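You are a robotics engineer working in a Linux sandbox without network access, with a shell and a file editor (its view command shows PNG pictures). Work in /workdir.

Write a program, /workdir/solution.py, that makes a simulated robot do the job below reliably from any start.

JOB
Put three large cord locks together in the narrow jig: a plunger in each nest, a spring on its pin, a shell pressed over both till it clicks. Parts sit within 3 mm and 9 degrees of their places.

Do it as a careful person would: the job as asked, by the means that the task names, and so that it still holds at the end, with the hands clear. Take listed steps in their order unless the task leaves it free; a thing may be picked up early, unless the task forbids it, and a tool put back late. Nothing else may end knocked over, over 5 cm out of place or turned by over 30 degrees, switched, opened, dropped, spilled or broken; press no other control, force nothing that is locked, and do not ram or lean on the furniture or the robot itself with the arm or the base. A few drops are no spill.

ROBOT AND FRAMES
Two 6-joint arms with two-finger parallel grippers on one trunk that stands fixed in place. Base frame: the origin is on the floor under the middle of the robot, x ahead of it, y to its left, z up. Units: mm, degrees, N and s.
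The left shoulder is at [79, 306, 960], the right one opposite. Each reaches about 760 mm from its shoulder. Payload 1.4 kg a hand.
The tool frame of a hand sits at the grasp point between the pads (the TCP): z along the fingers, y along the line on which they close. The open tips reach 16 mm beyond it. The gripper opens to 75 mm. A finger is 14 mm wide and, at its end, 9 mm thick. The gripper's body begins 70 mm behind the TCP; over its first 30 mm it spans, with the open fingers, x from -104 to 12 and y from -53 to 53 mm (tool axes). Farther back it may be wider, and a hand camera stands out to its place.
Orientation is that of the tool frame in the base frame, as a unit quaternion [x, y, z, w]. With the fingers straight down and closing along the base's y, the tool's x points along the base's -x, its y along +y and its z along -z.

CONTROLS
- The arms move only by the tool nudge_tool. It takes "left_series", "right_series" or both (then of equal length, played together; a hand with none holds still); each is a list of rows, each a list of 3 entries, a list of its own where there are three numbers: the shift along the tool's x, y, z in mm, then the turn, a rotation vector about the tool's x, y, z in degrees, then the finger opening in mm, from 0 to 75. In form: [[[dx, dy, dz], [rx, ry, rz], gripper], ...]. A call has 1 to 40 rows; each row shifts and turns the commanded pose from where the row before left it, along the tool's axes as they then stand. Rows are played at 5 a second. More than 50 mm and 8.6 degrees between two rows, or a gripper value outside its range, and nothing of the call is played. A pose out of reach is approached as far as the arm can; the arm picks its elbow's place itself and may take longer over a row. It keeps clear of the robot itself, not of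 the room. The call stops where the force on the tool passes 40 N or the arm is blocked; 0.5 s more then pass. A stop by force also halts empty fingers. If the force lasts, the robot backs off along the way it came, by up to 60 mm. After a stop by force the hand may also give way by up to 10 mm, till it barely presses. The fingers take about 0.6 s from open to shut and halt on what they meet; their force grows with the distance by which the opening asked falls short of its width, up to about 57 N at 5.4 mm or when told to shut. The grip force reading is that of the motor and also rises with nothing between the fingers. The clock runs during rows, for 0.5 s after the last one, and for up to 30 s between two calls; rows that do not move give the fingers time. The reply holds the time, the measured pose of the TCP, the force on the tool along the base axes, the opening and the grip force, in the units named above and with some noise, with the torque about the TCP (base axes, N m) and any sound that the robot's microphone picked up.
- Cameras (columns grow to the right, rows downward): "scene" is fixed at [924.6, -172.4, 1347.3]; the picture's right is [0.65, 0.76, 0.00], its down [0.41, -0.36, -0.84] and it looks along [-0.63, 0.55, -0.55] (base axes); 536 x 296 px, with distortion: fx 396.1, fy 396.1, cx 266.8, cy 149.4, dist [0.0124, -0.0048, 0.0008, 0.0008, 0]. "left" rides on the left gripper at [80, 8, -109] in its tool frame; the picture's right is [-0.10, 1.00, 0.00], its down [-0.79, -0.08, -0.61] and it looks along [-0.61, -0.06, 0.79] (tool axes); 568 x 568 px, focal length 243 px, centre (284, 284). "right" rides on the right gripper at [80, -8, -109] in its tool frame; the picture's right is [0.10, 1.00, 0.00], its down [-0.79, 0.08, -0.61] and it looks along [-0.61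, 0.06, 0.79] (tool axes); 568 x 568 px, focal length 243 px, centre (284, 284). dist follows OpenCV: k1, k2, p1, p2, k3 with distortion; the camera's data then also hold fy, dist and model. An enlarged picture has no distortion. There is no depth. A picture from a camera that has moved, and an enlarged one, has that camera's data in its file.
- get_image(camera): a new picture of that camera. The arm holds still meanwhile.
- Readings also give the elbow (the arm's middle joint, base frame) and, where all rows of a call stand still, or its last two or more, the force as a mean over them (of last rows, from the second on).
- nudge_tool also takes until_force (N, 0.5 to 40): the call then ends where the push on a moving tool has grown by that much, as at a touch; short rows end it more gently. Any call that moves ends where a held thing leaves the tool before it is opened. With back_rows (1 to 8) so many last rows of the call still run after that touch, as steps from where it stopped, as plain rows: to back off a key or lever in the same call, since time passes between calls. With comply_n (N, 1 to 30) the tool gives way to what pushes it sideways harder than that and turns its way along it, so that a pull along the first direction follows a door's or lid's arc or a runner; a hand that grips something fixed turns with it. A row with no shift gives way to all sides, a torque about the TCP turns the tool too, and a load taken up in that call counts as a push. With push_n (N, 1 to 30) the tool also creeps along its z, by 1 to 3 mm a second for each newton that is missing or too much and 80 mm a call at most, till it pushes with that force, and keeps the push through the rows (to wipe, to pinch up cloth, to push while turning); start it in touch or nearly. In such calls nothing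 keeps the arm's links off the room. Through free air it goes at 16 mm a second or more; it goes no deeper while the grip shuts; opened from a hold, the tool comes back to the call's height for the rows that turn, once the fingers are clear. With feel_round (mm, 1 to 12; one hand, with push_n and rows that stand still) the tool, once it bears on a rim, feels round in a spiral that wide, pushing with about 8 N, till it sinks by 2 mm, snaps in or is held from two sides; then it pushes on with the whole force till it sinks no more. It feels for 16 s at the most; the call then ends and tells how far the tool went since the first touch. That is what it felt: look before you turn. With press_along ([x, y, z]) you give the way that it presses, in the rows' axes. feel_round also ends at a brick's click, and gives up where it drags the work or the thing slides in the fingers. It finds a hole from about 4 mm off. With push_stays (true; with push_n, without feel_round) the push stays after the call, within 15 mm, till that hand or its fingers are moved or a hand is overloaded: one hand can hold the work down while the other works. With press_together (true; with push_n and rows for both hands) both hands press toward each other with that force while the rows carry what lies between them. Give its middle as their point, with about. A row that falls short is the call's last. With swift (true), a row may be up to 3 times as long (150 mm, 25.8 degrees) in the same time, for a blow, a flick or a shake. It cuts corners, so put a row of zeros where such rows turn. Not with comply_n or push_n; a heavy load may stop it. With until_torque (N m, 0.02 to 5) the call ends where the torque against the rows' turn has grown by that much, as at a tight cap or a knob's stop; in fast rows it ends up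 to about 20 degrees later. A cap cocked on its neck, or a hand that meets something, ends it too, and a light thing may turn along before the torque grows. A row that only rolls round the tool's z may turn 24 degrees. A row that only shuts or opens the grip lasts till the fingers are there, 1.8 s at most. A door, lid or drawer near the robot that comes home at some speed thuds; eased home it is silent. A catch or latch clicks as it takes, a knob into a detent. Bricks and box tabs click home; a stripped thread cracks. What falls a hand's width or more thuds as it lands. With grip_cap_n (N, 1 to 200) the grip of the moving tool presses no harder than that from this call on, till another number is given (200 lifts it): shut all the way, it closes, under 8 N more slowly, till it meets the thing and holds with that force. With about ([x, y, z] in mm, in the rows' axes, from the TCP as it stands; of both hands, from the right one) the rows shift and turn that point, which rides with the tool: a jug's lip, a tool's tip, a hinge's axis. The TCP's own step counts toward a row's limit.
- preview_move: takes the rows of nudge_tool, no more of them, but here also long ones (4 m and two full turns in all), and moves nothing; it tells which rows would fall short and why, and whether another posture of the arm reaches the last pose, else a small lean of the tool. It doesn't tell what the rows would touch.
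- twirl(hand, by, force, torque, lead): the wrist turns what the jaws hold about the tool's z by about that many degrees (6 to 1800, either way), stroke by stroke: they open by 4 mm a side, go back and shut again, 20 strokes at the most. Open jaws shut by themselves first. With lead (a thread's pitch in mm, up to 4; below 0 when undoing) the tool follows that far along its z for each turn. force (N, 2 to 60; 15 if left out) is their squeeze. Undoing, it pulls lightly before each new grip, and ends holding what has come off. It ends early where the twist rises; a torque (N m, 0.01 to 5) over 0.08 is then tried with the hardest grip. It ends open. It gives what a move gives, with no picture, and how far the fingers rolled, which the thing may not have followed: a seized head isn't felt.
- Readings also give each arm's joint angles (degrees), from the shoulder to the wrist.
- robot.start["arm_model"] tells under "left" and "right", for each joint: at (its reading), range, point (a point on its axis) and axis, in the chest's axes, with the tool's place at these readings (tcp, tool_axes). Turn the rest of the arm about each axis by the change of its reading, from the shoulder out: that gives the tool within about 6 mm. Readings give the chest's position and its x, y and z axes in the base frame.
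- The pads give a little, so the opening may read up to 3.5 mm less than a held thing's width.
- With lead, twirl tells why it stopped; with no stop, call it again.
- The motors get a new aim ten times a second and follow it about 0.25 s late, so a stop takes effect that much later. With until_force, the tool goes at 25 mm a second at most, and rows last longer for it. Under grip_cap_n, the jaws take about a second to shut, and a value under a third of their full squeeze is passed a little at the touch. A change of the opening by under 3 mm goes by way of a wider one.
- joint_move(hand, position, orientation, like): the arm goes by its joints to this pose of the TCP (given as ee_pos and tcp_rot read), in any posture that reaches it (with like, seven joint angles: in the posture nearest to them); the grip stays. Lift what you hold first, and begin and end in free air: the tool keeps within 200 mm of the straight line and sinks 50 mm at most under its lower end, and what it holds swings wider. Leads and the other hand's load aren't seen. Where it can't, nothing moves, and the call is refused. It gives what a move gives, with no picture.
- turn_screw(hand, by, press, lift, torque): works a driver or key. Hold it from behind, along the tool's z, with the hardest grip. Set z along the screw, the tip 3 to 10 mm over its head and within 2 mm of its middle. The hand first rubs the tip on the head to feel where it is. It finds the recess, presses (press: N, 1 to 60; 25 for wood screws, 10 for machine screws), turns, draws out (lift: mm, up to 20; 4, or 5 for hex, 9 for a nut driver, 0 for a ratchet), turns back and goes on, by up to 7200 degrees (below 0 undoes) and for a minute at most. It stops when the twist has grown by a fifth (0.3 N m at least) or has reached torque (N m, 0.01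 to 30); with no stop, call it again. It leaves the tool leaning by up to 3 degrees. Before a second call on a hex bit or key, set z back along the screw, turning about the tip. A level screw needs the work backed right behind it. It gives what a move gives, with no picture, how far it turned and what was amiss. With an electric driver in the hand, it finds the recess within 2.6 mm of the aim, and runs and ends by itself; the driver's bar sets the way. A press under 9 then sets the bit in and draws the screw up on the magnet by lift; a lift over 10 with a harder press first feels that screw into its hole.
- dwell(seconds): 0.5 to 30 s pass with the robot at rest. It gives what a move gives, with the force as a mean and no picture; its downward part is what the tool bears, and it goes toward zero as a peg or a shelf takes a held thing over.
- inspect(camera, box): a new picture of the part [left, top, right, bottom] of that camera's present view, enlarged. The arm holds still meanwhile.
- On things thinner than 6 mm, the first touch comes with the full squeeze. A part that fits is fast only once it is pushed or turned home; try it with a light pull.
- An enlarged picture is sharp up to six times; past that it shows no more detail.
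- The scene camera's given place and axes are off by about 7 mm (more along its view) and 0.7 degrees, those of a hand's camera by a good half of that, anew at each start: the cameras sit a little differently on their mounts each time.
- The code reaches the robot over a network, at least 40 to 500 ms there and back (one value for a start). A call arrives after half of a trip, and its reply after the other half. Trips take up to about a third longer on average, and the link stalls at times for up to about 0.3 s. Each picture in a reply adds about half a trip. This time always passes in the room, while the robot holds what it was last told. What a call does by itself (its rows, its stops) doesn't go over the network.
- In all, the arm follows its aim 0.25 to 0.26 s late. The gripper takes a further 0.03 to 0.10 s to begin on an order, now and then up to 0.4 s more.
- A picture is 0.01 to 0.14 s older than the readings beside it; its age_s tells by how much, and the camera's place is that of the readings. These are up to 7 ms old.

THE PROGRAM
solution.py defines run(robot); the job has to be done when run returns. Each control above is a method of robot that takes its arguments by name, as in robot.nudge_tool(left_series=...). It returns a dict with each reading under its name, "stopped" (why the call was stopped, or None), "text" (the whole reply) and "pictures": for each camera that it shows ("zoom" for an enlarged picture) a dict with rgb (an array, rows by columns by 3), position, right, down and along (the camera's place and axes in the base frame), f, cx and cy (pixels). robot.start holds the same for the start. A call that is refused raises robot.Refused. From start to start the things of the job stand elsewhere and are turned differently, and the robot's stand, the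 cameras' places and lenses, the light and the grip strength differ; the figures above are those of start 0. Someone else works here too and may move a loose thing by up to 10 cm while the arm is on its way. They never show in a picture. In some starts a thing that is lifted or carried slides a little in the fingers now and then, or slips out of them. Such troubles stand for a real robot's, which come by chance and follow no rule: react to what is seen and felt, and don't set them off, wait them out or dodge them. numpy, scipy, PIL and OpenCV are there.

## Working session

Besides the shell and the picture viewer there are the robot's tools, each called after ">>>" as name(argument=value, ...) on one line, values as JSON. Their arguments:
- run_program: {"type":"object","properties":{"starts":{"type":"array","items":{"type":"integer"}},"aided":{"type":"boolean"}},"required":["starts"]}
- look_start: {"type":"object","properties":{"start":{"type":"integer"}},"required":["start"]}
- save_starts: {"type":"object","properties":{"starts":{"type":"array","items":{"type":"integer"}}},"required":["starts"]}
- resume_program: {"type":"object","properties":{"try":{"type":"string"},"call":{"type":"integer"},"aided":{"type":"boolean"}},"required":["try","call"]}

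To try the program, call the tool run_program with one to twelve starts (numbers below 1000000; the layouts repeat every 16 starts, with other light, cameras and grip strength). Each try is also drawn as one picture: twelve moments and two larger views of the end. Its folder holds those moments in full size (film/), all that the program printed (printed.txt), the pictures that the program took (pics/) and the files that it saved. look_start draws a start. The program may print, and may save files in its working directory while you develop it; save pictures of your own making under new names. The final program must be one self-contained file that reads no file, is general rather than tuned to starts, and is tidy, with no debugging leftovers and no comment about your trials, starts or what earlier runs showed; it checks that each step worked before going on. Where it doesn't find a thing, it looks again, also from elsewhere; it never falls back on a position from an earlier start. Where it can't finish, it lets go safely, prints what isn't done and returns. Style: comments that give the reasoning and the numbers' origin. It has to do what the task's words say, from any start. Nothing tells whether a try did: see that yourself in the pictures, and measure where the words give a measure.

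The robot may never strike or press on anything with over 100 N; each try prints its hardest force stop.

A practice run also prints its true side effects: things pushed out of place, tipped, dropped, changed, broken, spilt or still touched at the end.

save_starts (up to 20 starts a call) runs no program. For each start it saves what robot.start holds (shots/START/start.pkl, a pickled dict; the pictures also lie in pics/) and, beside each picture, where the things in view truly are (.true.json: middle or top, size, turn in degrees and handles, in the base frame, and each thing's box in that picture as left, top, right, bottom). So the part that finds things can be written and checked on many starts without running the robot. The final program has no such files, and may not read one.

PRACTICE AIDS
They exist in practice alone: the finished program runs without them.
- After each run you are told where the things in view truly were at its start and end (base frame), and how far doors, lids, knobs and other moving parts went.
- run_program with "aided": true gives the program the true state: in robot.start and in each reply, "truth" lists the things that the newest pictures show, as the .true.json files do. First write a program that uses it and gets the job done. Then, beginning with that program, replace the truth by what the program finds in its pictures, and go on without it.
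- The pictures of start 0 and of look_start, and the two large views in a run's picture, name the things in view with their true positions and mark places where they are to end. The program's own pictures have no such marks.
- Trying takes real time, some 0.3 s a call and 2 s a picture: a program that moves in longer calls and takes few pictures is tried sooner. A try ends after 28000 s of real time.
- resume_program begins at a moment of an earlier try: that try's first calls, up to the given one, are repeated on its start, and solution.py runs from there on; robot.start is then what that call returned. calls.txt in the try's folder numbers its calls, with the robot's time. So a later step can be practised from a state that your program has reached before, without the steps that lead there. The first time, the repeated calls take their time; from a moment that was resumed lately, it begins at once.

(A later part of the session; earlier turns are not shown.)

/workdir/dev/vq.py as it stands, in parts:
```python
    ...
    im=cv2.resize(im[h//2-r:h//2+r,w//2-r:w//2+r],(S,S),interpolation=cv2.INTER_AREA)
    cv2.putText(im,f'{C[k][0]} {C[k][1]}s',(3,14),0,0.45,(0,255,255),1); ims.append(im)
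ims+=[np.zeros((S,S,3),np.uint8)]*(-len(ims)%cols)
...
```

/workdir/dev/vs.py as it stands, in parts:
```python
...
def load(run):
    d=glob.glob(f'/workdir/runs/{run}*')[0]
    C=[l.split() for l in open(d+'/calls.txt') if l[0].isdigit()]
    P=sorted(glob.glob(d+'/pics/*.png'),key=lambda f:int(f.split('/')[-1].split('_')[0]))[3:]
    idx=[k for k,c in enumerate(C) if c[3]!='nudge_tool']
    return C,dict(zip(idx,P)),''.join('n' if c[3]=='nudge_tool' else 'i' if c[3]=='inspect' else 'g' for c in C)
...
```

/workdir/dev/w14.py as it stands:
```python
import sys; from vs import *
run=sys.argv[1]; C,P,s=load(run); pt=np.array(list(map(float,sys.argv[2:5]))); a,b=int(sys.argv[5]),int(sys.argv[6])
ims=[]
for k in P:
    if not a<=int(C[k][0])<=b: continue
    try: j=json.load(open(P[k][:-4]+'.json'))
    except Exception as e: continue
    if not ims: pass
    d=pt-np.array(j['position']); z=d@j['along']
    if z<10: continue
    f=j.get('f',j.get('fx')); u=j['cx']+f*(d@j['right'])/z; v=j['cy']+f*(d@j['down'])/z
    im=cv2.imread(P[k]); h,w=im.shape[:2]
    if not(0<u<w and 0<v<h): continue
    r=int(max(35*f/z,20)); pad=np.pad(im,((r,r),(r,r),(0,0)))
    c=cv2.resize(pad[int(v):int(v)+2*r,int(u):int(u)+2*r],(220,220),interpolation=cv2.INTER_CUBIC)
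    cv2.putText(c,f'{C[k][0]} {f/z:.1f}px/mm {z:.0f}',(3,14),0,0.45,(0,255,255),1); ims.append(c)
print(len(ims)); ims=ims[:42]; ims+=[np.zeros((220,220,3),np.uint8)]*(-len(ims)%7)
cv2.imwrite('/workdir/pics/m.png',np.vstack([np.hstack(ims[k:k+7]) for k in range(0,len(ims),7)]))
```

View /workdir/pics/m1.png

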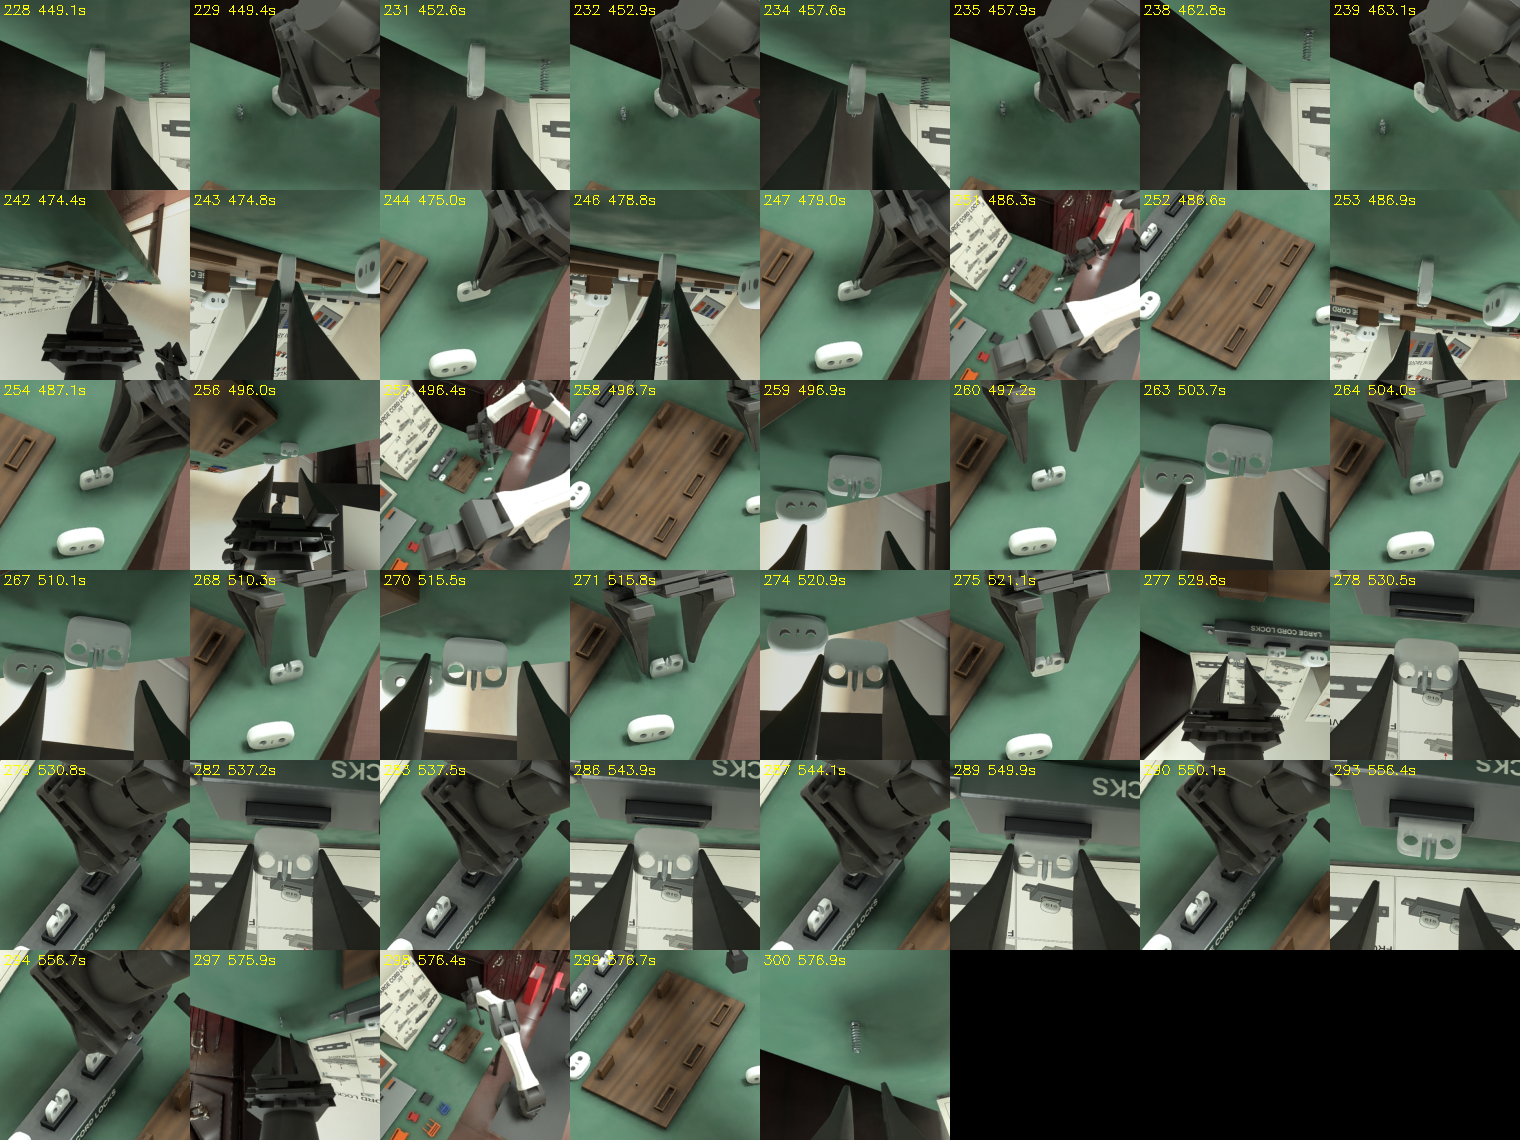

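View /workdir/pics/m.png

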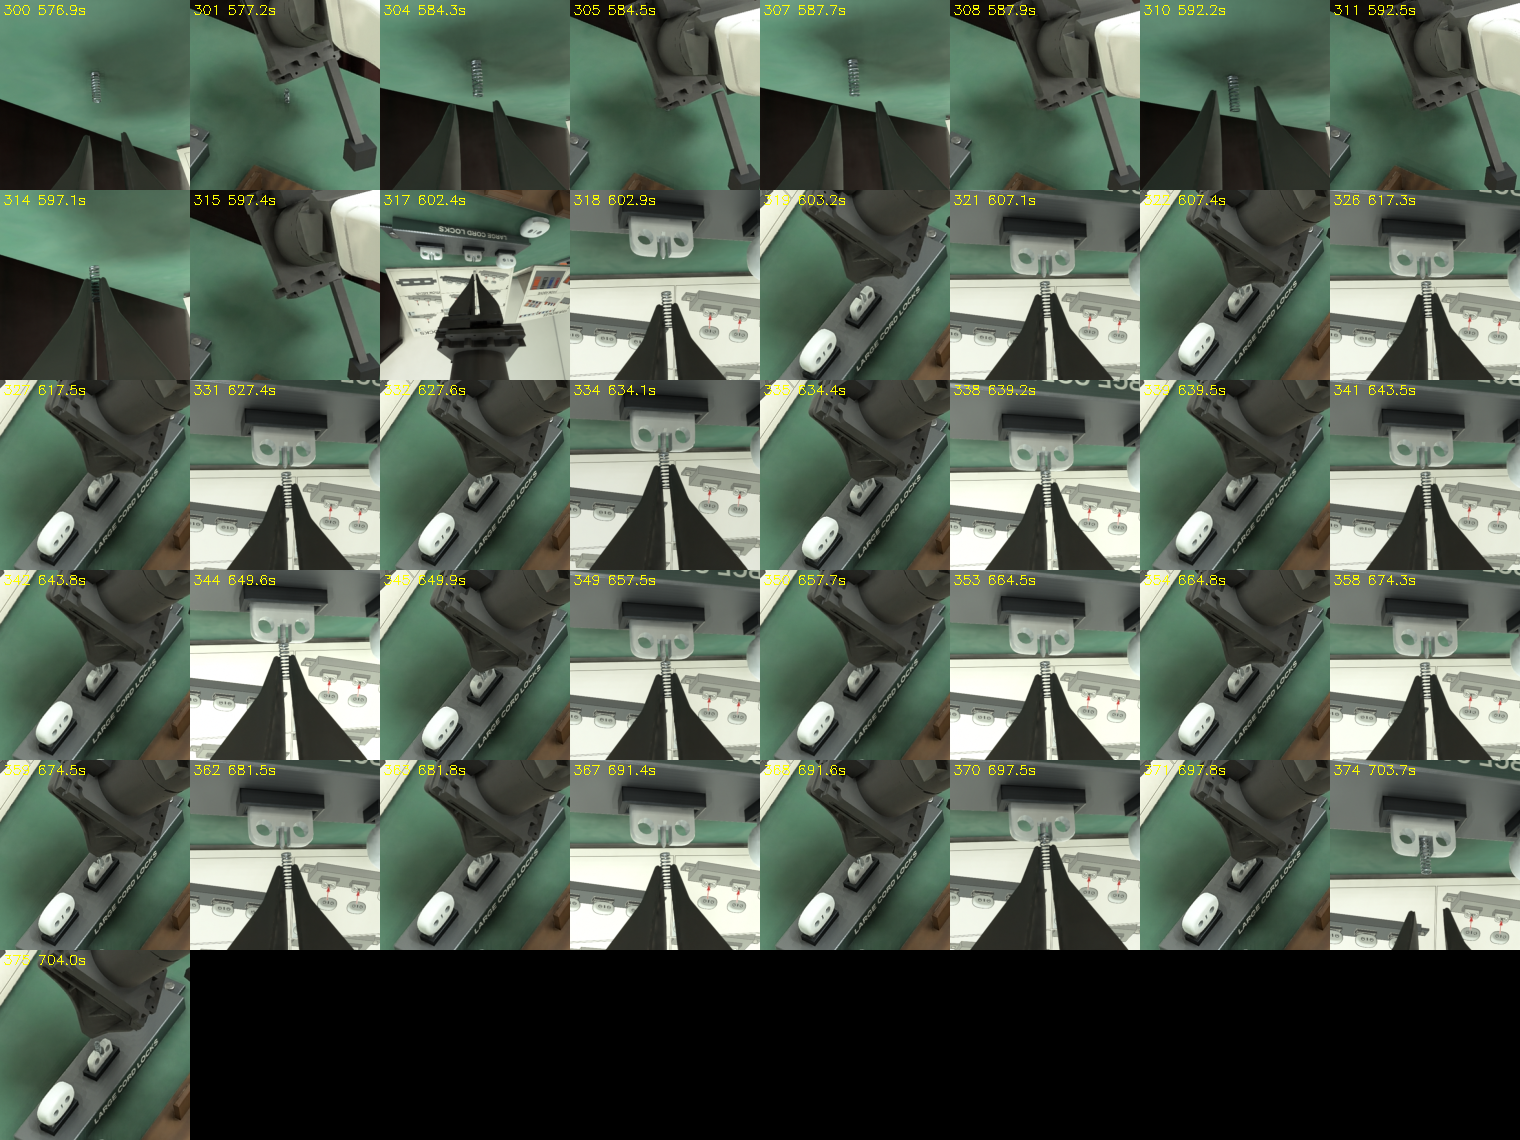

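```bash
cd /workdir/dev; cat > vz.py <<'E'
import sys; from vs import *
run=sys.argv[1]; C,P,s=load(run); calls=list(map(int,sys.argv[3:])); S=int(sys.argv[2]); ims=[]
for k in P:
    if int(C[k][0]) in calls:
        im=cv2.imread(P[k]); h,w=im.shape[:2]; r=min(h,w)//2
        im=cv2.resize(im[h//2-r:h//2+r,w//2-r:w//2+r],(S,S),interpolation=cv2.INTER_AREA)
        cv2.putText(im,f'{C[k][0]} {C[k][1]}s',(3,14),0,0.5,(0,255,255),1); ims.append(im)
cols=1520//S; ims+=[np.zeros((S,S,3),np.uint8)]*(-len(ims)%cols)
cv2.imwrite('/workdir/pics/m.png',np.vstack([np.hstack(ims[k:k+cols]) for k in range(0,len(ims),cols)]))
E
python vz.py 042_start108 380 449 450 452 453 459 460 462 463 466 467 482 483
```

```text
(no output)
```

View /workdir/pics/m.png

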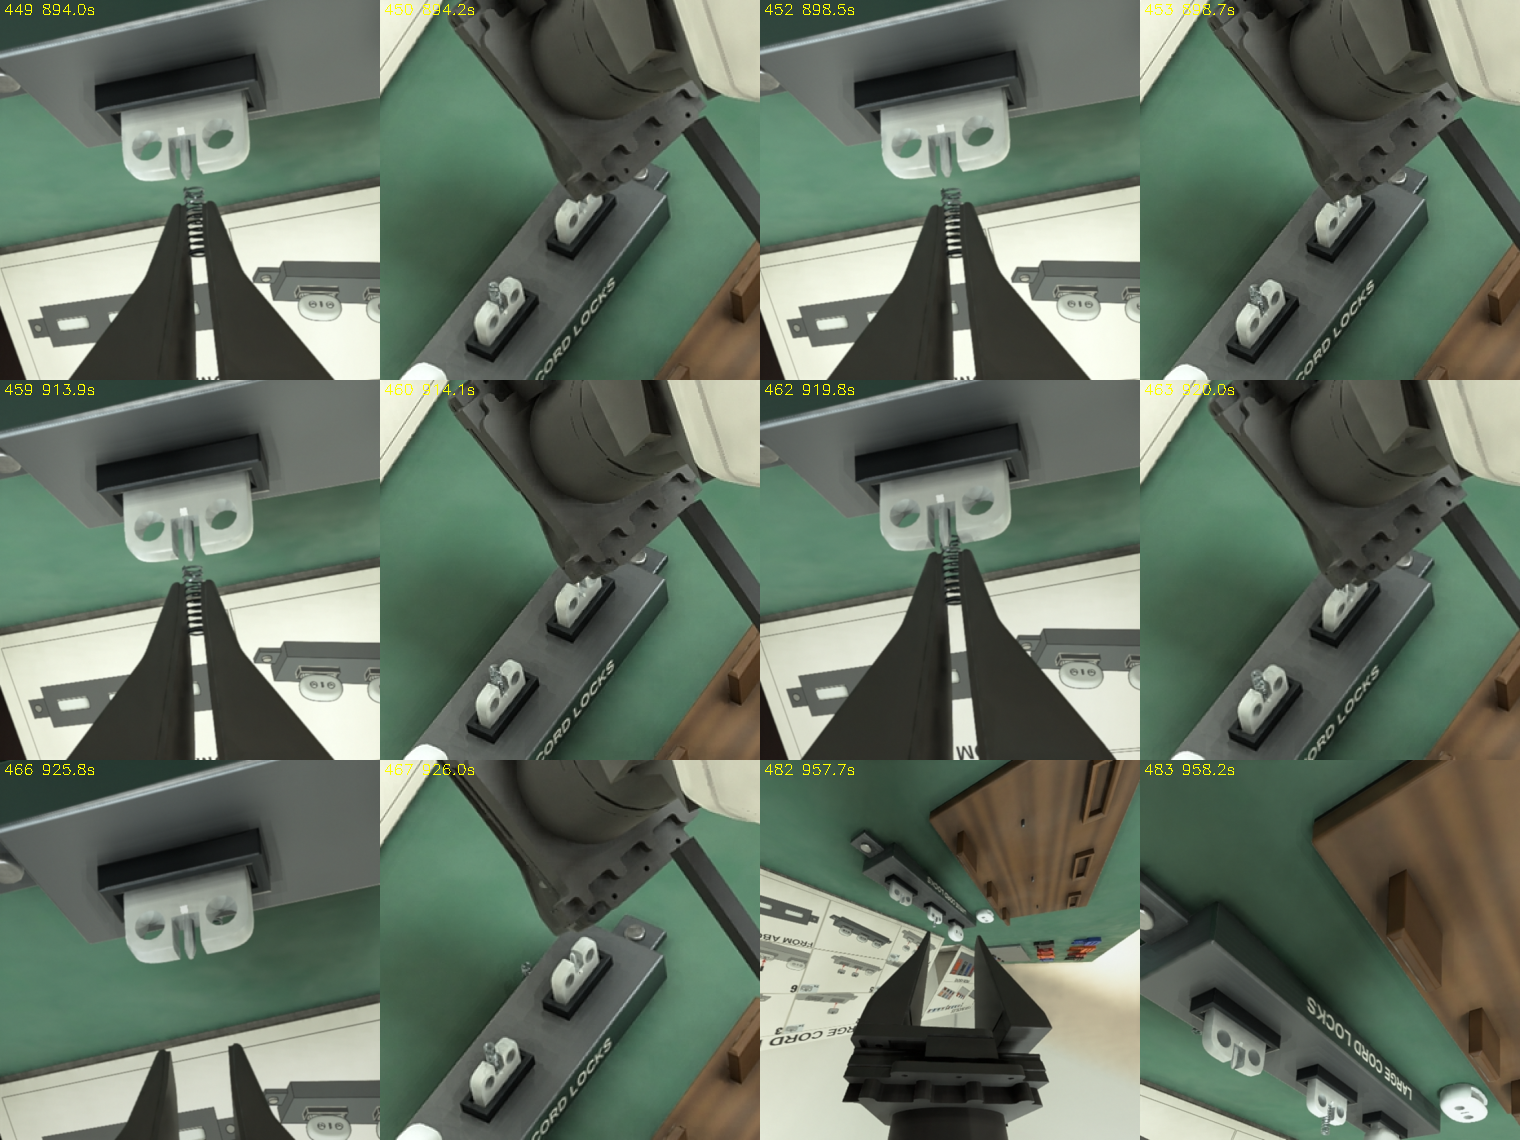

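```bash
cd /workdir/dev; OMP_NUM_THREADS=1 python w14.py 042_start108 655 28 743 455 640
```

```text
65
```

View /workdir/pics/m.png

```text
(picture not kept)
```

```bash
cd /workdir/dev; cat p3_models.py; cat p6_arm.py
```

```text
# ----------------------------------------------------------------------------
# The things. All sizes were measured from enlarged pictures.
# A part's frame: origin in its middle, x along its length, z up as it sits in the jig.
# The jig's and the board's: origin on the table, x along the length.
# ----------------------------------------------------------------------------
TABLE = 740.0
NEST_PITCH, NEST_FLOOR, NEST_RIM, NEST_HALF = 68.5, 17.8, 24.65, (19.7, 7.4)
BOARD_TOP = 8.65
PLUNGER_HALF = np.array([15.33, 3.12, 11.4])
SHELL_HALF = np.array([20.83, 6.48, 14.04])
SPRING_HALF = np.array([2.6, 2.6, 8.4])
NOTCH_FLOOR, PIN_TIP = 3.34, 12.95
MOUTH = 15.8, 3.5
FINGER_TIP = 16.0


def rectangle(a, b, z, x=0.0):
    return [[x - a, -b, z], [x + a, -b, z], [x + a, b, z], [x - a, b, z], [x - a, -b, z]]


def oval(a, b, power, y, count=40):
    t = (np.arange(count) + 0.5) * 2 * np.pi / count
    r = (np.abs(np.cos(t)) ** power + np.abs(np.sin(t)) ** power) ** (-1 / power)
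    return np.c_[a * r * np.cos(t), np.full(count, y), b * r * np.sin(t)]


def hole(x, y, z, radius):
    t = np.linspace(0, 2 * np.pi, 17)
    return np.c_[x + radius * np.cos(t), np.full(17, y), z + radius * np.sin(t)]


def disc(radius, z, count=12, x=0.0, y=0.0):
    t = np.arange(count) * 2 * np.pi / count
    return np.c_[x + radius * np.cos(t), y + radius * np.sin(t), np.full(count, z)]


def slab(a, b, z, bevel):
    """A box whose upper and upright edges are bevelled."""
    return np.r_[box(a - bevel, b, (z[0], z[1] - bevel)), box(a, b - bevel, (z[0], z[1] - bevel)),
                 box(a - bevel, b - bevel, z)]


def jig_shape(detail=True):
    """Without detail it serves for pictures that are too coarse to show the bevels."""
    shape = Shape().solid(slab(105.7, 26.17, (0, NEST_FLOOR), 1.1), crease=30) if detail else Shape().solid(
        box(105.3, 26.0, (0, NEST_FLOOR)))
    # The foot of the bar lies in its own soft shadow, which would pull the fit outward.
    shape.cuts = [([-106, -27, -1], [106, 27, 0.5])]
    for side in (-1, 1):
        shape.solid(box((side * 105.3, side * 127.9), 12.05, (0, 4.0)))
    (a, b), (a1, b1), (a2, b2), throat = NEST_HALF, (17.0, 4.63), (15.8, 3.41), 23.1
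    for x in NEST_PITCH * np.arange(-1, 2):
        shape.solid(box((x - a, x + a), b, (NEST_FLOOR, NEST_RIM)), hides=not detail)
        if detail:
            shape.line(rectangle(a1, b1, NEST_RIM, x), Z).line(rectangle(a2, b2, throat, x), Z)
            for low, high in (((a, (b2, b)), (a, (b1, b))), (((a2, a), b), ((a1, a), b))):
                wall = np.r_[box(*low, (NEST_FLOOR, throat)), box(*high, (NEST_FLOOR, NEST_RIM))]
                for side in (-1, 1):
                    shape.solid(wall * [side, side, 1] + x * X, edges=False)
    return shape


# The board's holders as boxes: for shells, springs and plungers.
BOARD_HOLDERS = [((x - a, x + a), (y - b, y + b), (BOARD_TOP, top)) for x in (-75.4, 0, 75.4)
                 for a, y, b, top in ((14.45, 46.45, 2.9, 31.05), (1.2, 2.0, 1.2, 16.15), (18.8, -43.7, 5.8, 14.65))]


def board_shape():
    shape = Shape().solid(box(110, 64, (0.65, BOARD_TOP)))
    for (x, y, (low, top)), pocket in zip(BOARD_HOLDERS[::3], BOARD_HOLDERS[2::3]):
        inset = np.array([1.5, -1.5])
        shape.solid(np.r_[box(x, y, (low, top - 1.5)), box(x + inset, y + inset, (low, top))], crease=25)
        shape.solid(box(*pocket))
    return shape


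def plunger_shape():
    a, h, b = PLUNGER_HALF
    notch = 3.36
    shape = Shape().solid(np.concatenate([oval(a - inset, b - inset, 5.2, side * y, 48) for side in (-1, 1)
                                          for y, inset in ((h, 0.58), (h - 0.58, 0))]),
                          crease=180, bright=True, hides=False)
    shape.cuts = [([-notch + 0.1, -5, 10], [notch - 0.1, -1.6, 12]), ([-notch + 0.1, 1.6, 10], [notch - 0.1, 5, 12])]
    shape.solid(box(a - 2, h - 0.1, (2 - b, NOTCH_FLOOR)), edges=False)
    for side in (-1, 1):
        shape.solid(np.r_[box((side * notch, side * 10), h - 0.1, (2 - b, b - 0.4)),
                          box((side * notch, side * (a - 1)), h - 0.1, (4 - b, b - 4))], edges=False)
        y = side * h
        shape.line(hole(-8.71, y, 4.24, 3.83), side * Y).line(hole(8.71, y, 4.24, 3.83), side * Y)
        shape.line([[-notch, y, b - 0.5], [-notch, y, NOTCH_FLOOR], [notch, y, NOTCH_FLOOR],
                    [notch, y, b - 0.5]], side * Y)
        shape.line([[side * notch, 0.5 - h, b], [side * notch, h - 0.5, b]], Z)
    return shape.solid(np.r_[disc(1.37, NOTCH_FLOOR), disc(1.37, 10.9), disc(0.58, PIN_TIP)], crease=180)


def shell_shape():
    a, h, b = SHELL_HALF
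    rings = ((h, 2.94), (5.44, 0.94), (3.48, 0))
    shape = Shape().solid(np.concatenate([oval(a - inset, b - inset, 2.63, side * y)
                                          for side in (-1, 1) for y, inset in rings]), crease=180, bright=True)
    for side in (-1, 1):
        y = side * h
        shape.line(hole(-8.73, y, 0, 3.68), side * Y, 0).line(hole(8.73, y, 0, 3.68), side * Y, 0)
        shape.line([[-0.9, y, -3.55], [0.9, y, -3.55], [0.9, y, 2.6], [-0.9, y, 2.6], [-0.9, y, -3.55]],
                   side * Y, 0)
    # The mouth follows the rounded underside.
    x = np.linspace(-MOUTH[0], MOUTH[0], 9)
    lip = np.c_[x, np.full(9, MOUTH[1]), -b * (1 - np.abs(x / a) ** 2.63) ** (1 / 2.63)]
    rim = np.r_[lip, lip[::-1] * [1, -1, 1], lip[:1]]
    for ends in zip(rim, rim[1:]):
        shape.line(ends, np.mean(ends, 0) * [0.035, 0.04, 0] - Z, 0)
    return shape


# A finger's cross-sections in the tool frame, y counted from the pad's face.
FINGER = np.array([[(5.4, 3.7, -50), (7.2, 22.9, -50), (-63.1, 23.2, -50), (-63.8, 4.7, -50)],
                   [(4.0, 0.5, -12.8), (6.8, 7.65, -12.8), (-30.1, 7.8, -12.8), (-29.8, 0.67, -12.8)],
                   [(5.2, 0, 16), (5.95, 2.76, 16), (-5.0, 2.3, 16), (-5.2, -0.13, 16)]])


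def finger_shape(width):
    shape = Shape()
    for side in (-1, 1):
        root, knee, tip = (FINGER + Y * width / 2) * [1, side, 1]
        shape.solid(np.r_[root, knee], crease=180).solid(np.r_[knee, tip], crease=180)
    shape.cuts = [([-200, -200, -200], [200, 200, -25]), ([-200, -200, -13.2], [200, 200, -12.4])]
    return shape


def hand_shape(width):
    """The fingers with the gripper's body behind them, for what they hide."""
    shape = finger_shape(width)
    # Grey on the grey jig, a fit that is one edge off still has two thirds of its points on edges.
    shape.least = 0.7
    for side in (-1, 1):
        shape.solid(box((-91, 9), side * (width / 2 + np.array([0, 23.5])), (-68, -49.5)), edges=False)
    return shape.solid(box((-93, 9), 35, (-83, -68)), edges=False).solid(
        np.r_[disc(32, -83, x=-44), disc(36, -260, x=-44)], edges=False)


class Coil(Shape):
    """A spring has no outline of its own: it is fitted as a cylinder to the patch of its wires."""

    def probe(self, view, body, *rest):
        # The patch's border is only good to 0.6 mm: both sides must keep pulling.
        return Probe(view.wires(body.T), body, *rest, soft=0.6)


def leaflet_shape():
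    """An A3 sheet that leans back by 30 degrees on a stand."""
    sheet = [[-210, -96.5, 0], [-210, 55, 264], [210, 55, 264], [210, -96.5, 0], [-210, -96.5, 0]]
    return Shape().solid(np.r_[sheet, box(210, 96.5, (0, 0))], edges=False).line(sheet, [0, -0.87, 0.5], 0)


def block(x, y, z):
    return Shape().solid(box(x, y, z), edges=False)


JIG, JIG_PLAIN, BOARD, LEAFLET = jig_shape(), jig_shape(False), board_shape(), leaflet_shape()
# The jig is screwed to the bench, so the bench's own things are given in the jig's frame:
# the mat, the part of it that belongs to this job, the sideboard and the next work place.
MAT = (-700, 280), (-320, 400)
WORK = (-310, 280), (-309, 200)
SIDEBOARD = (290, 800), (-97, 900), (0, 320)
SIDEBOARD_PIECES = ((307, 800), (-82, 900), (0, 296)), ((290, 800), (-97, 900), (296, 320))
NEXT_PLACE = (-700, -315), (-320, 100), (0, 45)
NEXT_LEAFLET = shift(-487, 192, 0)
# The robot's cross bar and mast, in the base frame.
CROSS_BAR = (-165, 165), (-430, 430), (785, 850)
MAST = (-35, 35), (-35, 35), (850, 1600)


class Kind:
    """A kind of part.

    rests: how it can lie on a level surface: the turn from upright, and the yaws that differ.
    twins: the turns that leave it looking the same.
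    grips: the axis that the fingers close along, the point that they aim at, a cost, and the turns round the axis.
    bite: how far the fingertips reach beyond that point.
    seat: the height of its middle over the table when it is in its place.
    drop: how far above that place it is let go.
    """

    def __init__(self, name, shape, half, rests, twins, grips, bite, seat, drop=0.0):
        self.name, self.shape, self.half, self.grips = name, shape, half, grips
        self.rests = [(rot(turn * DEG), span * DEG) for turn, span in rests]
        self.twins = np.array([pose(R) for R in twins])
        self.bite, self.seat, self.drop = bite, seat, drop

    def height(self, R):
        """Of its middle over the surface that it rests on."""
        return float(-(self.shape.corners @ R[2]).min())


HALF_TURN = [np.eye(3), rot(Z * np.pi)]
ALL_ROUND = np.arange(0, 360, 3)
# At the end of its reach the hand must lean by about 55 degrees, and holds a part by its near corner.
REACHING = np.arange(117, 135, 1)
PLUNGER = Kind('plunger', plunger_shape(), PLUNGER_HALF, [(0 * X, 180), (90 * X, 360), (90 * Y, 360)], HALF_TURN,
               [(Y, 5.5 * Z, 0.0, ALL_ROUND), (X, 3 * Z, 1.5, ALL_ROUND), (Y, 8 * Z - 10.5 * X, 3.0, REACHING)]
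               + [(Y, 7.5 * Z + a * 8 * X, 1.5, ALL_ROUND) for a in (-1, 1)]
               + [(a * Z, b * 8.5 * X, 4.0, ALL_ROUND) for a in (-1, 1) for b in (-1, 1)],
               bite=4.0, seat=NEST_FLOOR + PLUNGER_HALF[2] + 0.6)
SPRING = Kind('spring', Coil().solid(np.r_[disc(2.6, -8.4, 24), disc(2.6, 8.4, 24)], hides=False, crease=180,
                                     bright=True), SPRING_HALF, [(0 * X, 1), (90 * X, 180)],
              [rot(X * end) @ rot(Z * yaw) for end in (0, np.pi) for yaw in np.arange(0, 360, 10) * DEG],
              [(Y, 4 * Z, 0.0, ALL_ROUND)], bite=3.5, seat=PLUNGER.seat + NOTCH_FLOOR + SPRING_HALF[2], drop=5.0)
SHELL = Kind('shell', shell_shape(), SHELL_HALF, [(0 * X, 180), (90 * X, 360)], HALF_TURN,
             [(Y, 3 * Z, 0.0, ALL_ROUND), (X, 0 * Z, 1.5, ALL_ROUND), (Y, 6 * Z - 9 * X, 3.0, REACHING)]
             + [(a * Z, 0 * Z, 2.0, ALL_ROUND) for a in (-1, 1)],
             bite=6.0, seat=PLUNGER.seat + 9.6)
KINDS = PLUNGER, SPRING, SHELL


# ----------------------------------------------------------------------------
# Cameras and arms.
# ----------------------------------------------------------------------------
class Mishap(Exception):
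    """A step has not worked: look again and try anew."""


# Half of each joint's backlash, which the readings do not show, and how far its motor lags behind
# its aim through friction. Both are from small moves to and fro in front of the jig.
BACKLASH = np.array([0.145, 0.07, 0.01, 0.02, 0.065, 0.04]) * DEG
FRICTION = np.array([0.06, 0.33, 0.12, 0.55, 0.35, 0.45]) * DEG
# The base and the last two joints move the tool out of the arm's plane.
SIDEWAYS = np.array([True, False, False, False, True, True])
# The base joint comes slowly to its angle from so far, so that its backlash ends up on a known side.
RUN_UP = np.array([0.5, 0, 0, 0, 0, 0]) * DEG
# A hand that pitches by so much for each mm that it comes down keeps shoulder, elbow and wrist all
# turning one way. Otherwise one of them sticks, and the tool strays by up to 3 mm.
RAKE = 0.2 * DEG
# N mm per radian that a joint's motor gives for lagging behind its aim, from presses on the jig.
STIFFNESS = np.array([250, 420, 280, 22, 20, 20]) * 1e3
# With the elbow straighter than this, a millimetre more of reach takes over a degree.
STRETCHED = 20 * DEG
# The sticky joints creep on for so many more rows than a call waits by itself.
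SETTLE = 2
# A load of so many N is a touch: the force reading's noise is under 1 N.
TOUCH = 3.5
LINK_BALL = np.r_[box(28, 28, 28), 48 * np.eye(3), -48 * np.eye(3)]


class Camera:
    def __init__(self, robot, name, node):
        self.robot, self.name, self.node = robot, name, node
        self.whole = View(robot.start['pictures'][name], node)
        self.blockers = []

    def look(self, point=None, radius=0.0):
        """A new picture, enlarged till it just holds a ball round the point."""
        size = self.whole.size
        zoom = 0 if point is None else min(size.min() / (2 * radius * self.whole.scale(point)), 6)
        if zoom < 1.15:
            return View(self.robot.get_image(camera=self.name)['pictures'][self.name], self.node, self.blockers)
        half = size / zoom / 2
        middle = np.clip(self.whole.project(point), half, size - half)
        return View(self.enlarged(np.r_[middle - half, middle + half].round()), self.node, self.blockers)

    def enlarged(self, frame):
        return self.robot.inspect(camera=self.name, box=[int(v) for v in frame])['pictures']['zoom']

    def scan(self, points, fineness):
        """Enlarged pictures, joined into one, that show these points at up to so many pixels per mm."""
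        size, uv = self.whole.size, self.whole.project(points)
        tile = np.round(size / np.clip(fineness / self.whole.scale(points.mean(0)), 1.5, 6))
        # Neighbours overlap by two pixels, as the whole picture is slightly distorted.
        cells = np.unique((uv - uv.min(0)) // (tile - 2), axis=0)
        corners = np.unique(np.clip(np.floor(uv.min(0)) + cells * (tile - 2), 0, size - tile), axis=0)
        pictures = [self.enlarged(np.r_[corner, corner + tile]) for corner in corners]
        first = pictures[0]
        places = np.round([[first['cx'] - p['cx'], first['cy'] - p['cy']] for p in pictures]).astype(int)
        places -= places.min(0)
        height, width = first['rgb'].shape[:2]
        rgb = np.empty((*(places.max(0)[::-1] + (height, width)), 3), np.uint8)
        rgb[:] = np.median(np.concatenate([p['rgb'][::8, ::8] for p in pictures]), (0, 1))
        done = np.zeros(rgb.shape[:2], bool)
        for (u, v), p in zip(places, pictures):
            # Each picture has its own exposure: match it to the earlier ones where they overlap.
            window = np.s_[v:v + height, u:u + width]
            shared = done[window]
            gain = (rgb[window][shared].sum(0) + 1e3) / (p['rgb'][shared].sum(0) + 1e3)
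            rgb[window], done[window] = np.minimum(p['rgb'] * gain, 255), True
        return View(dict(first, rgb=rgb, cx=first['cx'] + places[0, 0], cy=first['cy'] + places[0, 1]),
                    self.node, self.blockers)


class ReadingError:
    """Learns how the tool's true pose differs from its reading: a Gaussian process.

    The sizes come from comparing readings with pictures of the jig: most of the error is a
    constant offset of each joint, a little changes with posture, and half a millimetre
    holds only till the arm has moved on by a few centimetres.
    """

    def __init__(self, chain):
        self.chain, self.places, self.infos, self.pulls = chain, [], [], []
        self.solver = None

    def place(self, q, travel):
        T, J = self.chain.forward(q), self.chain.jacobian(q)
        turn_only, frame, tool = J.copy(), np.eye(6), np.kron(np.eye(2), T[:3, :3])
        turn_only[:3], frame[:3, 3:] = 0, -skew(T[:3, 3] - [500, 0, TABLE])
        steady = np.c_[J * 1.6 * DEG, turn_only * 0.5 * DEG, frame @ spread(10, 0.7) ** 0.5,
                       tool @ spread(1.5, 0.15) ** 0.5]
        return q, travel, steady, np.c_[J * 0.045 * DEG, spread(0.33, 0.02) ** 0.5]

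    @staticmethod
    def kernel(a, b):
        (qa, sa, fa, ga), (qb, sb, fb, gb) = ([np.array(v) for v in zip(*p)] for p in (a, b))
        alike = np.exp(-0.5 * ((qa[:, None] - qb[None]) ** 2).sum(2) / (32 * DEG) ** 2)
        recent = np.exp(-np.abs(sa[:, None] - sb[None]) / 25)
        return (np.vstack(fa) @ np.vstack(fb).T + np.kron(alike, spread(0.9, 0.28))
                + np.kron(recent, np.ones((6, 6))) * (np.vstack(ga) @ np.vstack(gb).T))

    def add(self, q, travel, info, pull):
        if self.places and travel - self.places[-1][1] < 0.5:
            self.infos[-1], self.pulls[-1] = self.infos[-1] + info, self.pulls[-1] + pull
        else:
            # The first fixes are wide pictures of the jig and stay; of the rest the oldest go.
            for series, item in ((self.places, self.place(q, travel)), (self.infos, info), (self.pulls, pull)):
                series[:] = series[:8] + series[8:][-50:] + [item]
        self.solver = None

    def predict(self, q, travel):
        here = [self.place(q, travel)]
        prior = self.kernel(here, here)
        if not self.places:
            return np.zeros(6), prior
        if self.solver is None:
            info = block_diag(*self.infos)
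            self.solver = np.linalg.solve(np.eye(len(info)) + info @ self.kernel(self.places, self.places),
                                          np.c_[np.concatenate(self.pulls), info])
        k = self.kernel(here, self.places)
        cov = prior - k @ self.solver[:, 1:] @ k.T
        return k @ self.solver[:, 0], (cov + cov.T) / 2 + spread(0.1, 0.02)


class Arm:
    """One arm. `tool` is the node of its true pose; the camera and the fingers hang on it."""

    def __init__(self, robot, hand):
        self.robot, self.hand, self.chain = robot, hand, Chain(robot.start, hand)
        self.error = ReadingError(self.chain)
        self.read = read_pose(robot.start, hand)
        self.travel, self.way = 0.0, np.ones(6)          # each joint's last sense of turning
        self.idle = np.zeros(6, bool)                    # joints whose aims rest amid their slack
        self.width = self.opening = min(robot.start[hand + '_width'], 75)
        self.given_mount = inv(self.read) @ View(robot.start['pictures'][hand]).read
        self.tool = Node(self.read)
        self.body = Node(np.eye(4), hand_shape(self.width), parent=self.tool)
        self.mount = Node(self.given_mount, parent=self.tool)
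        self.camera = Camera(robot, hand, Node(np.eye(4), parent=self.mount))
        self.cross_checked = False                       # the last fit had the fingers from both cameras
        self.limbs = Node(np.eye(4))
        # The upward force read after a descent in free air, and what the hand now bears beyond it.
        self.friction, self.load, self.bent = 2.5, 0.0, False
        self.sounds, self.lookouts = [], []
        self.sync(self.read)
        # The joint angles round which the present command holds the arm, and their variance (mm2).
        self.rest, self.doubt, self.lead = self.q, 9.0, 0

    def sync(self, reading=None):
        """Learn from any fit of the tool since the last reading, and take a new one."""
        tool, read = self.tool, self.read
        if reading is not None:
            motors = self.chain.inverse(reading)[0]
            q = motors - self.way * BACKLASH
            if self.idle[0]:
                q[0] = np.clip(self.q[0], motors[0] - BACKLASH[0], motors[0] + BACKLASH[0])
            read = self.chain.forward(q)
        if tool.cov is not tool.prior_cov and not self.bent:
            after, before = np.linalg.inv(tool.cov), np.linalg.inv(tool.prior_cov)
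            self.error.add(self.q, self.travel, after - before,
                           after @ gap(tool.local, self.read) - before @ gap(tool.prior, self.read))
        mount, lens = self.mount, self.camera.node
        mount.reset(*((mount.local, mount.cov + lens.prior_cov * 0.02) if self.cross_checked
                      else (mount.prior, mount.prior_cov)))
        lens.reset(lens.prior, lens.prior_cov)
        self.cross_checked = False
        moved = gap(read, self.read)
        self.travel += max(norm(moved[:3]) + 60 * norm(moved[3:]) - 0.4, 0)
        self.read, self.q = read, self.chain.inverse(read)[0]
        self.offset, cov = self.error.predict(self.q, self.travel)
        # Under a load the arm bends unread, by about 2 mm for 15 N. Nothing is learned from that.
        self.bent = self.load > TOUCH
        tool.reset(nudged(read, self.offset), cov + self.bent * spread(0.13 * self.load, 0.03 * self.load))
        self.limbs.shape = Shape()
        bones = self.chain.skeleton(self.q)
        for a, b in zip(bones, bones[1:]):
            self.limbs.shape.solid(np.r_[a + LINK_BALL, b + LINK_BALL], edges=False)

    def calibrate(self):
        """Find the camera's true place on the hand from how it sees the fingers, open and nearly shut."""
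        camera = Node(self.given_mount, cov=spread(4, 0.5))
        wide = View(self.robot.start['pictures'][self.hand], camera), Node(np.eye(4), finger_shape(75))
        fit([wide], blurs=(6, 4, 2, 1), step=3, seek=10)
        self.mount.reset(camera.T, None)
        self.grip(14)
        view = self.look(self.tool.T[:3, 3], 36)
        view.cam, view.blockers = camera, []
        fit([wide, (view, Node(np.eye(4), finger_shape(self.width)))], blurs=(4, 2, 1, 1), step=3, seek=3)
        # That leaves the camera's distance from the fingers open by 2 mm, till the scene camera has helped.
        # On top of it, each picture of the jig is off by about 0.6 mm that way.
        sight = np.r_[unit(FINGER_TIP * Z - camera.T[:3, 3]), 0, 0, 0]
        ahead = np.kron(np.eye(2), camera.T[:3, :3].T) @ sight
        self.mount.reset(camera.T, spread(0.01, 0.001) + np.outer(sight, sight) * 2 ** 2)
        self.camera.node.reset(np.eye(4), spread(0.01, 0.001) + np.outer(ahead, ahead) * 0.6 ** 2)

    def look(self, point=None, radius=0.0):
        view = self.camera.look(point, radius)
        self.sync(view.read @ inv(self.given_mount))
        return view

    def solve(self, goal):
        """The joint readings at which the tool truly has this pose, and how far they are from a limit."""
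        q = self.chain.inverse(nudged(goal, -self.offset))[0]
        far = norm(gap(goal, self.tool.T)[:3])
        q, room = self.chain.inverse(nudged(goal, -self.error.predict(q, self.travel + far)[0]))
        return q, min(room, q[2] - STRETCHED)

    def joints(self, goal):
        q, room = self.solve(goal)
        if room < 0:
            raise Mishap(f'the {self.hand} arm does not reach there')
        return q

    def follow(self, path, touch=False, push=None):
        """Go through joint angles, one a row. With `touch` the hand may come to bear on something.

        A joint that turns back has its friction and backlash taken up at once, so that all start together.
        A sideways joint that is not needed is aimed at the middle of them, where the aim's jitter
        does not move it. With `push`, one number a row, the aims lead further by what makes the tool
        push straight down so hard.
        """
        def aim():
            return self.chain.forward(self.rest + self.way * ~self.idle * (FRICTION + BACKLASH) + self.lead)

        last, rows, first, farthest = aim(), [], self.rest, self.rest
        self.idle = SIDEWAYS & (np.abs(np.array(path) - first).max(0) < 0.02 * DEG)
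        for k, q in enumerate(path):
            self.way = np.where((farthest - q) * self.way > 0.03 * DEG, -self.way, self.way)
            farthest = np.where((q - farthest) * self.way > 0, q, farthest)
            self.rest = q
            self.lead = 0 if push is None else -push[k] * self.chain.jacobian(q)[2] / STIFFNESS
            step = gap(aim(), last)
            pieces = int(max(norm(step[:3]) / 48, norm(step[3:]) / (8.4 * DEG))) + 1
            for _ in range(pieces):
                new = nudged(last, step / pieces)
                row, last = inv(last) @ new, new
                rows.append([row[:3, 3].tolist(), (rotvec(row[:3, :3]) / DEG).tolist(), self.opening])
        rows.append([[0, 0, 0], [0, 0, 0], self.opening])
        for k in range(0, len(rows), 40):
            reply = self.robot.nudge_tool(**{self.hand + '_series': rows[k:k + 40]})
            self.sounds.append(str(reply.get('heard')))
            self.width, self.force = reply[self.hand + '_width'], np.array(reply[self.hand + '_ft_force'])
            self.load = max(self.force[2] - self.friction, 0) * touch
            self.body.shape = hand_shape(self.width)
            self.sync(read_pose(reply, self.hand))
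            if reply['stopped']:
                # After a stop the command is the reading.
                self.rest, self.lead, self.doubt = self.q - self.way * ~self.idle * FRICTION, 0, 9.0
                raise Mishap(f"the {self.hand} arm was stopped: {reply['stopped']}")
        far = norm(self.chain.jacobian(self.q)[:3] @ (self.rest - first))
        if far > 0.01 and push is None and not self.bent:
            # The arm stops at random within 0.5 mm of where the command holds it: average that out.
            self.doubt += 0.2 ** 2 + (0.03 * far) ** 2
            gain = self.doubt / (self.doubt + 0.5 ** 2)
            self.rest = self.rest + (self.q - self.rest) * [gain * (not self.idle[0]), gain, gain, gain, 1, 1]
            self.doubt *= 1 - gain

    def line(self, start, end, pace):
        """Joint angles that take the tool straight from one set to another, `pace` mm a row."""
        a, b = self.chain.forward(start), self.chain.forward(end)
        step = gap(b, a)
        # This is for fine work: nothing checks the way for obstacles.
        if norm(step[:2]) > 40 or norm(step[3:]) > 25 * DEG:
            raise Mishap(f'the {self.hand} hand is too far from where it should be')
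        count = int(max(norm(step[:3]) / pace, norm(step[3:]) / (6 * DEG))) + 1
        return list(self.chain.inverse(np.array([nudged(a, step * (k + 1) / count) for k in range(count)]))[0])

    def raked(self, tool, point, height):
        """The pose from which the hand comes down by a height to `tool`, with a point of the hand going straight."""
        axis = self.chain.jacobian(self.chain.inverse(tool)[0])[3:, 1]
        return shift(0, 0, height) @ screw(axis, apply(tool, point), -RAKE * height) @ tool

    def spare(self, q, point, kept):
        """Joint angles that put a point of the hand where q does, as far as they can without the joints `kept`."""
        target = apply(self.chain.forward(q), point)
        first = q = np.where(kept, self.rest, q)
        ways = np.array([[1, 0, 0, 0, 0, 0], [0, 1, 0, -1, 0, 0], [0, 0, 1, -1, 0, 0]]).T[:, int(kept[0]):]
        for _ in range(2):
            T, J = self.chain.forward(q), self.chain.jacobian(q)
            moves = (J[:3] - skew(T[:3, :3] @ point) @ J[3:]) @ ways
            q = q + ways @ np.linalg.lstsq(moves, target - apply(T, point), rcond=None)[0]
        if np.abs(q - first).max() > 8 * DEG:
            raise Mishap(f'the {self.hand} hand is turned too far from how it should be')
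        return q

    def aside(self, goal, point):
        """How far a point of the hand is from its goal across the arm's plane, which a descent does not mend."""
        return (apply(self.tool.T, point) - apply(goal, point)) @ self.chain.jacobian(self.q)[3:, 1]

    def land(self, goal, point, leeway):
        """Come down on a pose in free air, always in the same way, till the readings are within a leeway."""
        for attempt in range(8):
            q = self.joints(goal)
            # The last two joints are too sticky for small turns.
            q = self.spare(q, point, (np.arange(6) > 3) & (np.abs(q - self.rest) < 0.9 * DEG))
            tool = self.chain.forward(q)
            path = self.chain.inverse(np.array([self.raked(tool, point, h) for h in (8, 8, 8, 5.4, 2.7, 0)]))[0]
            path -= np.outer([1, 1, 0.5, 0, 0, 0], RUN_UP)
            self.follow([*self.line(self.rest, path[0], 8), *path[1:], *SETTLE * [path[-1]]])
            self.friction += 0.5 * (self.force[2] - self.friction)
            if (abs(self.aside(goal, point)) < leeway * (1 + 0.1 * attempt)
                    and norm(apply(self.tool.T, point) - apply(goal, point)) < 1 + leeway):
                return

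    def descend(self, goal, point, pace):
        """Go on down to a pose in the arm's plane, `pace` mm a row. What is amiss in that plane is mended first.

        The joints lag unequally: at 2.5 mm a row the tool bows outward by a millimetre or two.
        """
        q = self.spare(self.joints(goal(0)), point, SIDEWAYS)
        height = (apply(self.chain.forward(self.rest), point) - apply(self.chain.forward(q), point))[2]
        heights = np.linspace(max(height - 1, 0), 0, int(abs(height) / pace) + 1)
        path = [self.spare(self.joints(goal(h)), point, SIDEWAYS) for h in heights]
        self.follow([*SETTLE * path[:1], *path, *SETTLE * path[-1:]], True)

    def rise(self, height):
        """Straight up, as far as the arm reaches."""
        steps = np.linspace(0, height, int(height / 4) + 2)[1:]
        path, room = self.chain.inverse(np.array([shift(0, 0, s) @ self.chain.forward(self.rest) for s in steps]))
        self.follow([self.rest, *path[np.cumprod(room > 0) > 0]])

    def slide(self, way, pace=2.0):
        """Move straight and slowly by a shift, maybe against something."""
        end = self.chain.inverse(shift(way) @ self.chain.forward(self.rest))[0]
        self.follow(self.line(self.rest, end, pace), True)

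    def bear_down(self, start, end):
        """Change the downward push from one force to another, by up to 3 N a row, and hold it briefly."""
        push = np.r_[np.linspace(start, end, int(abs(end - start) / 3) + 2)[1:], end]
        self.follow([self.rest] * len(push), True, push)

    @property
    def empty(self):
        """Fingers that hold something stay at least 2 mm wider than they are asked to."""
        return self.width < self.opening + 0.8

    def grip(self, opening):
        self.opening = float(np.clip(opening, 0, 75))
        self.follow([self.rest] * 3, True)
```

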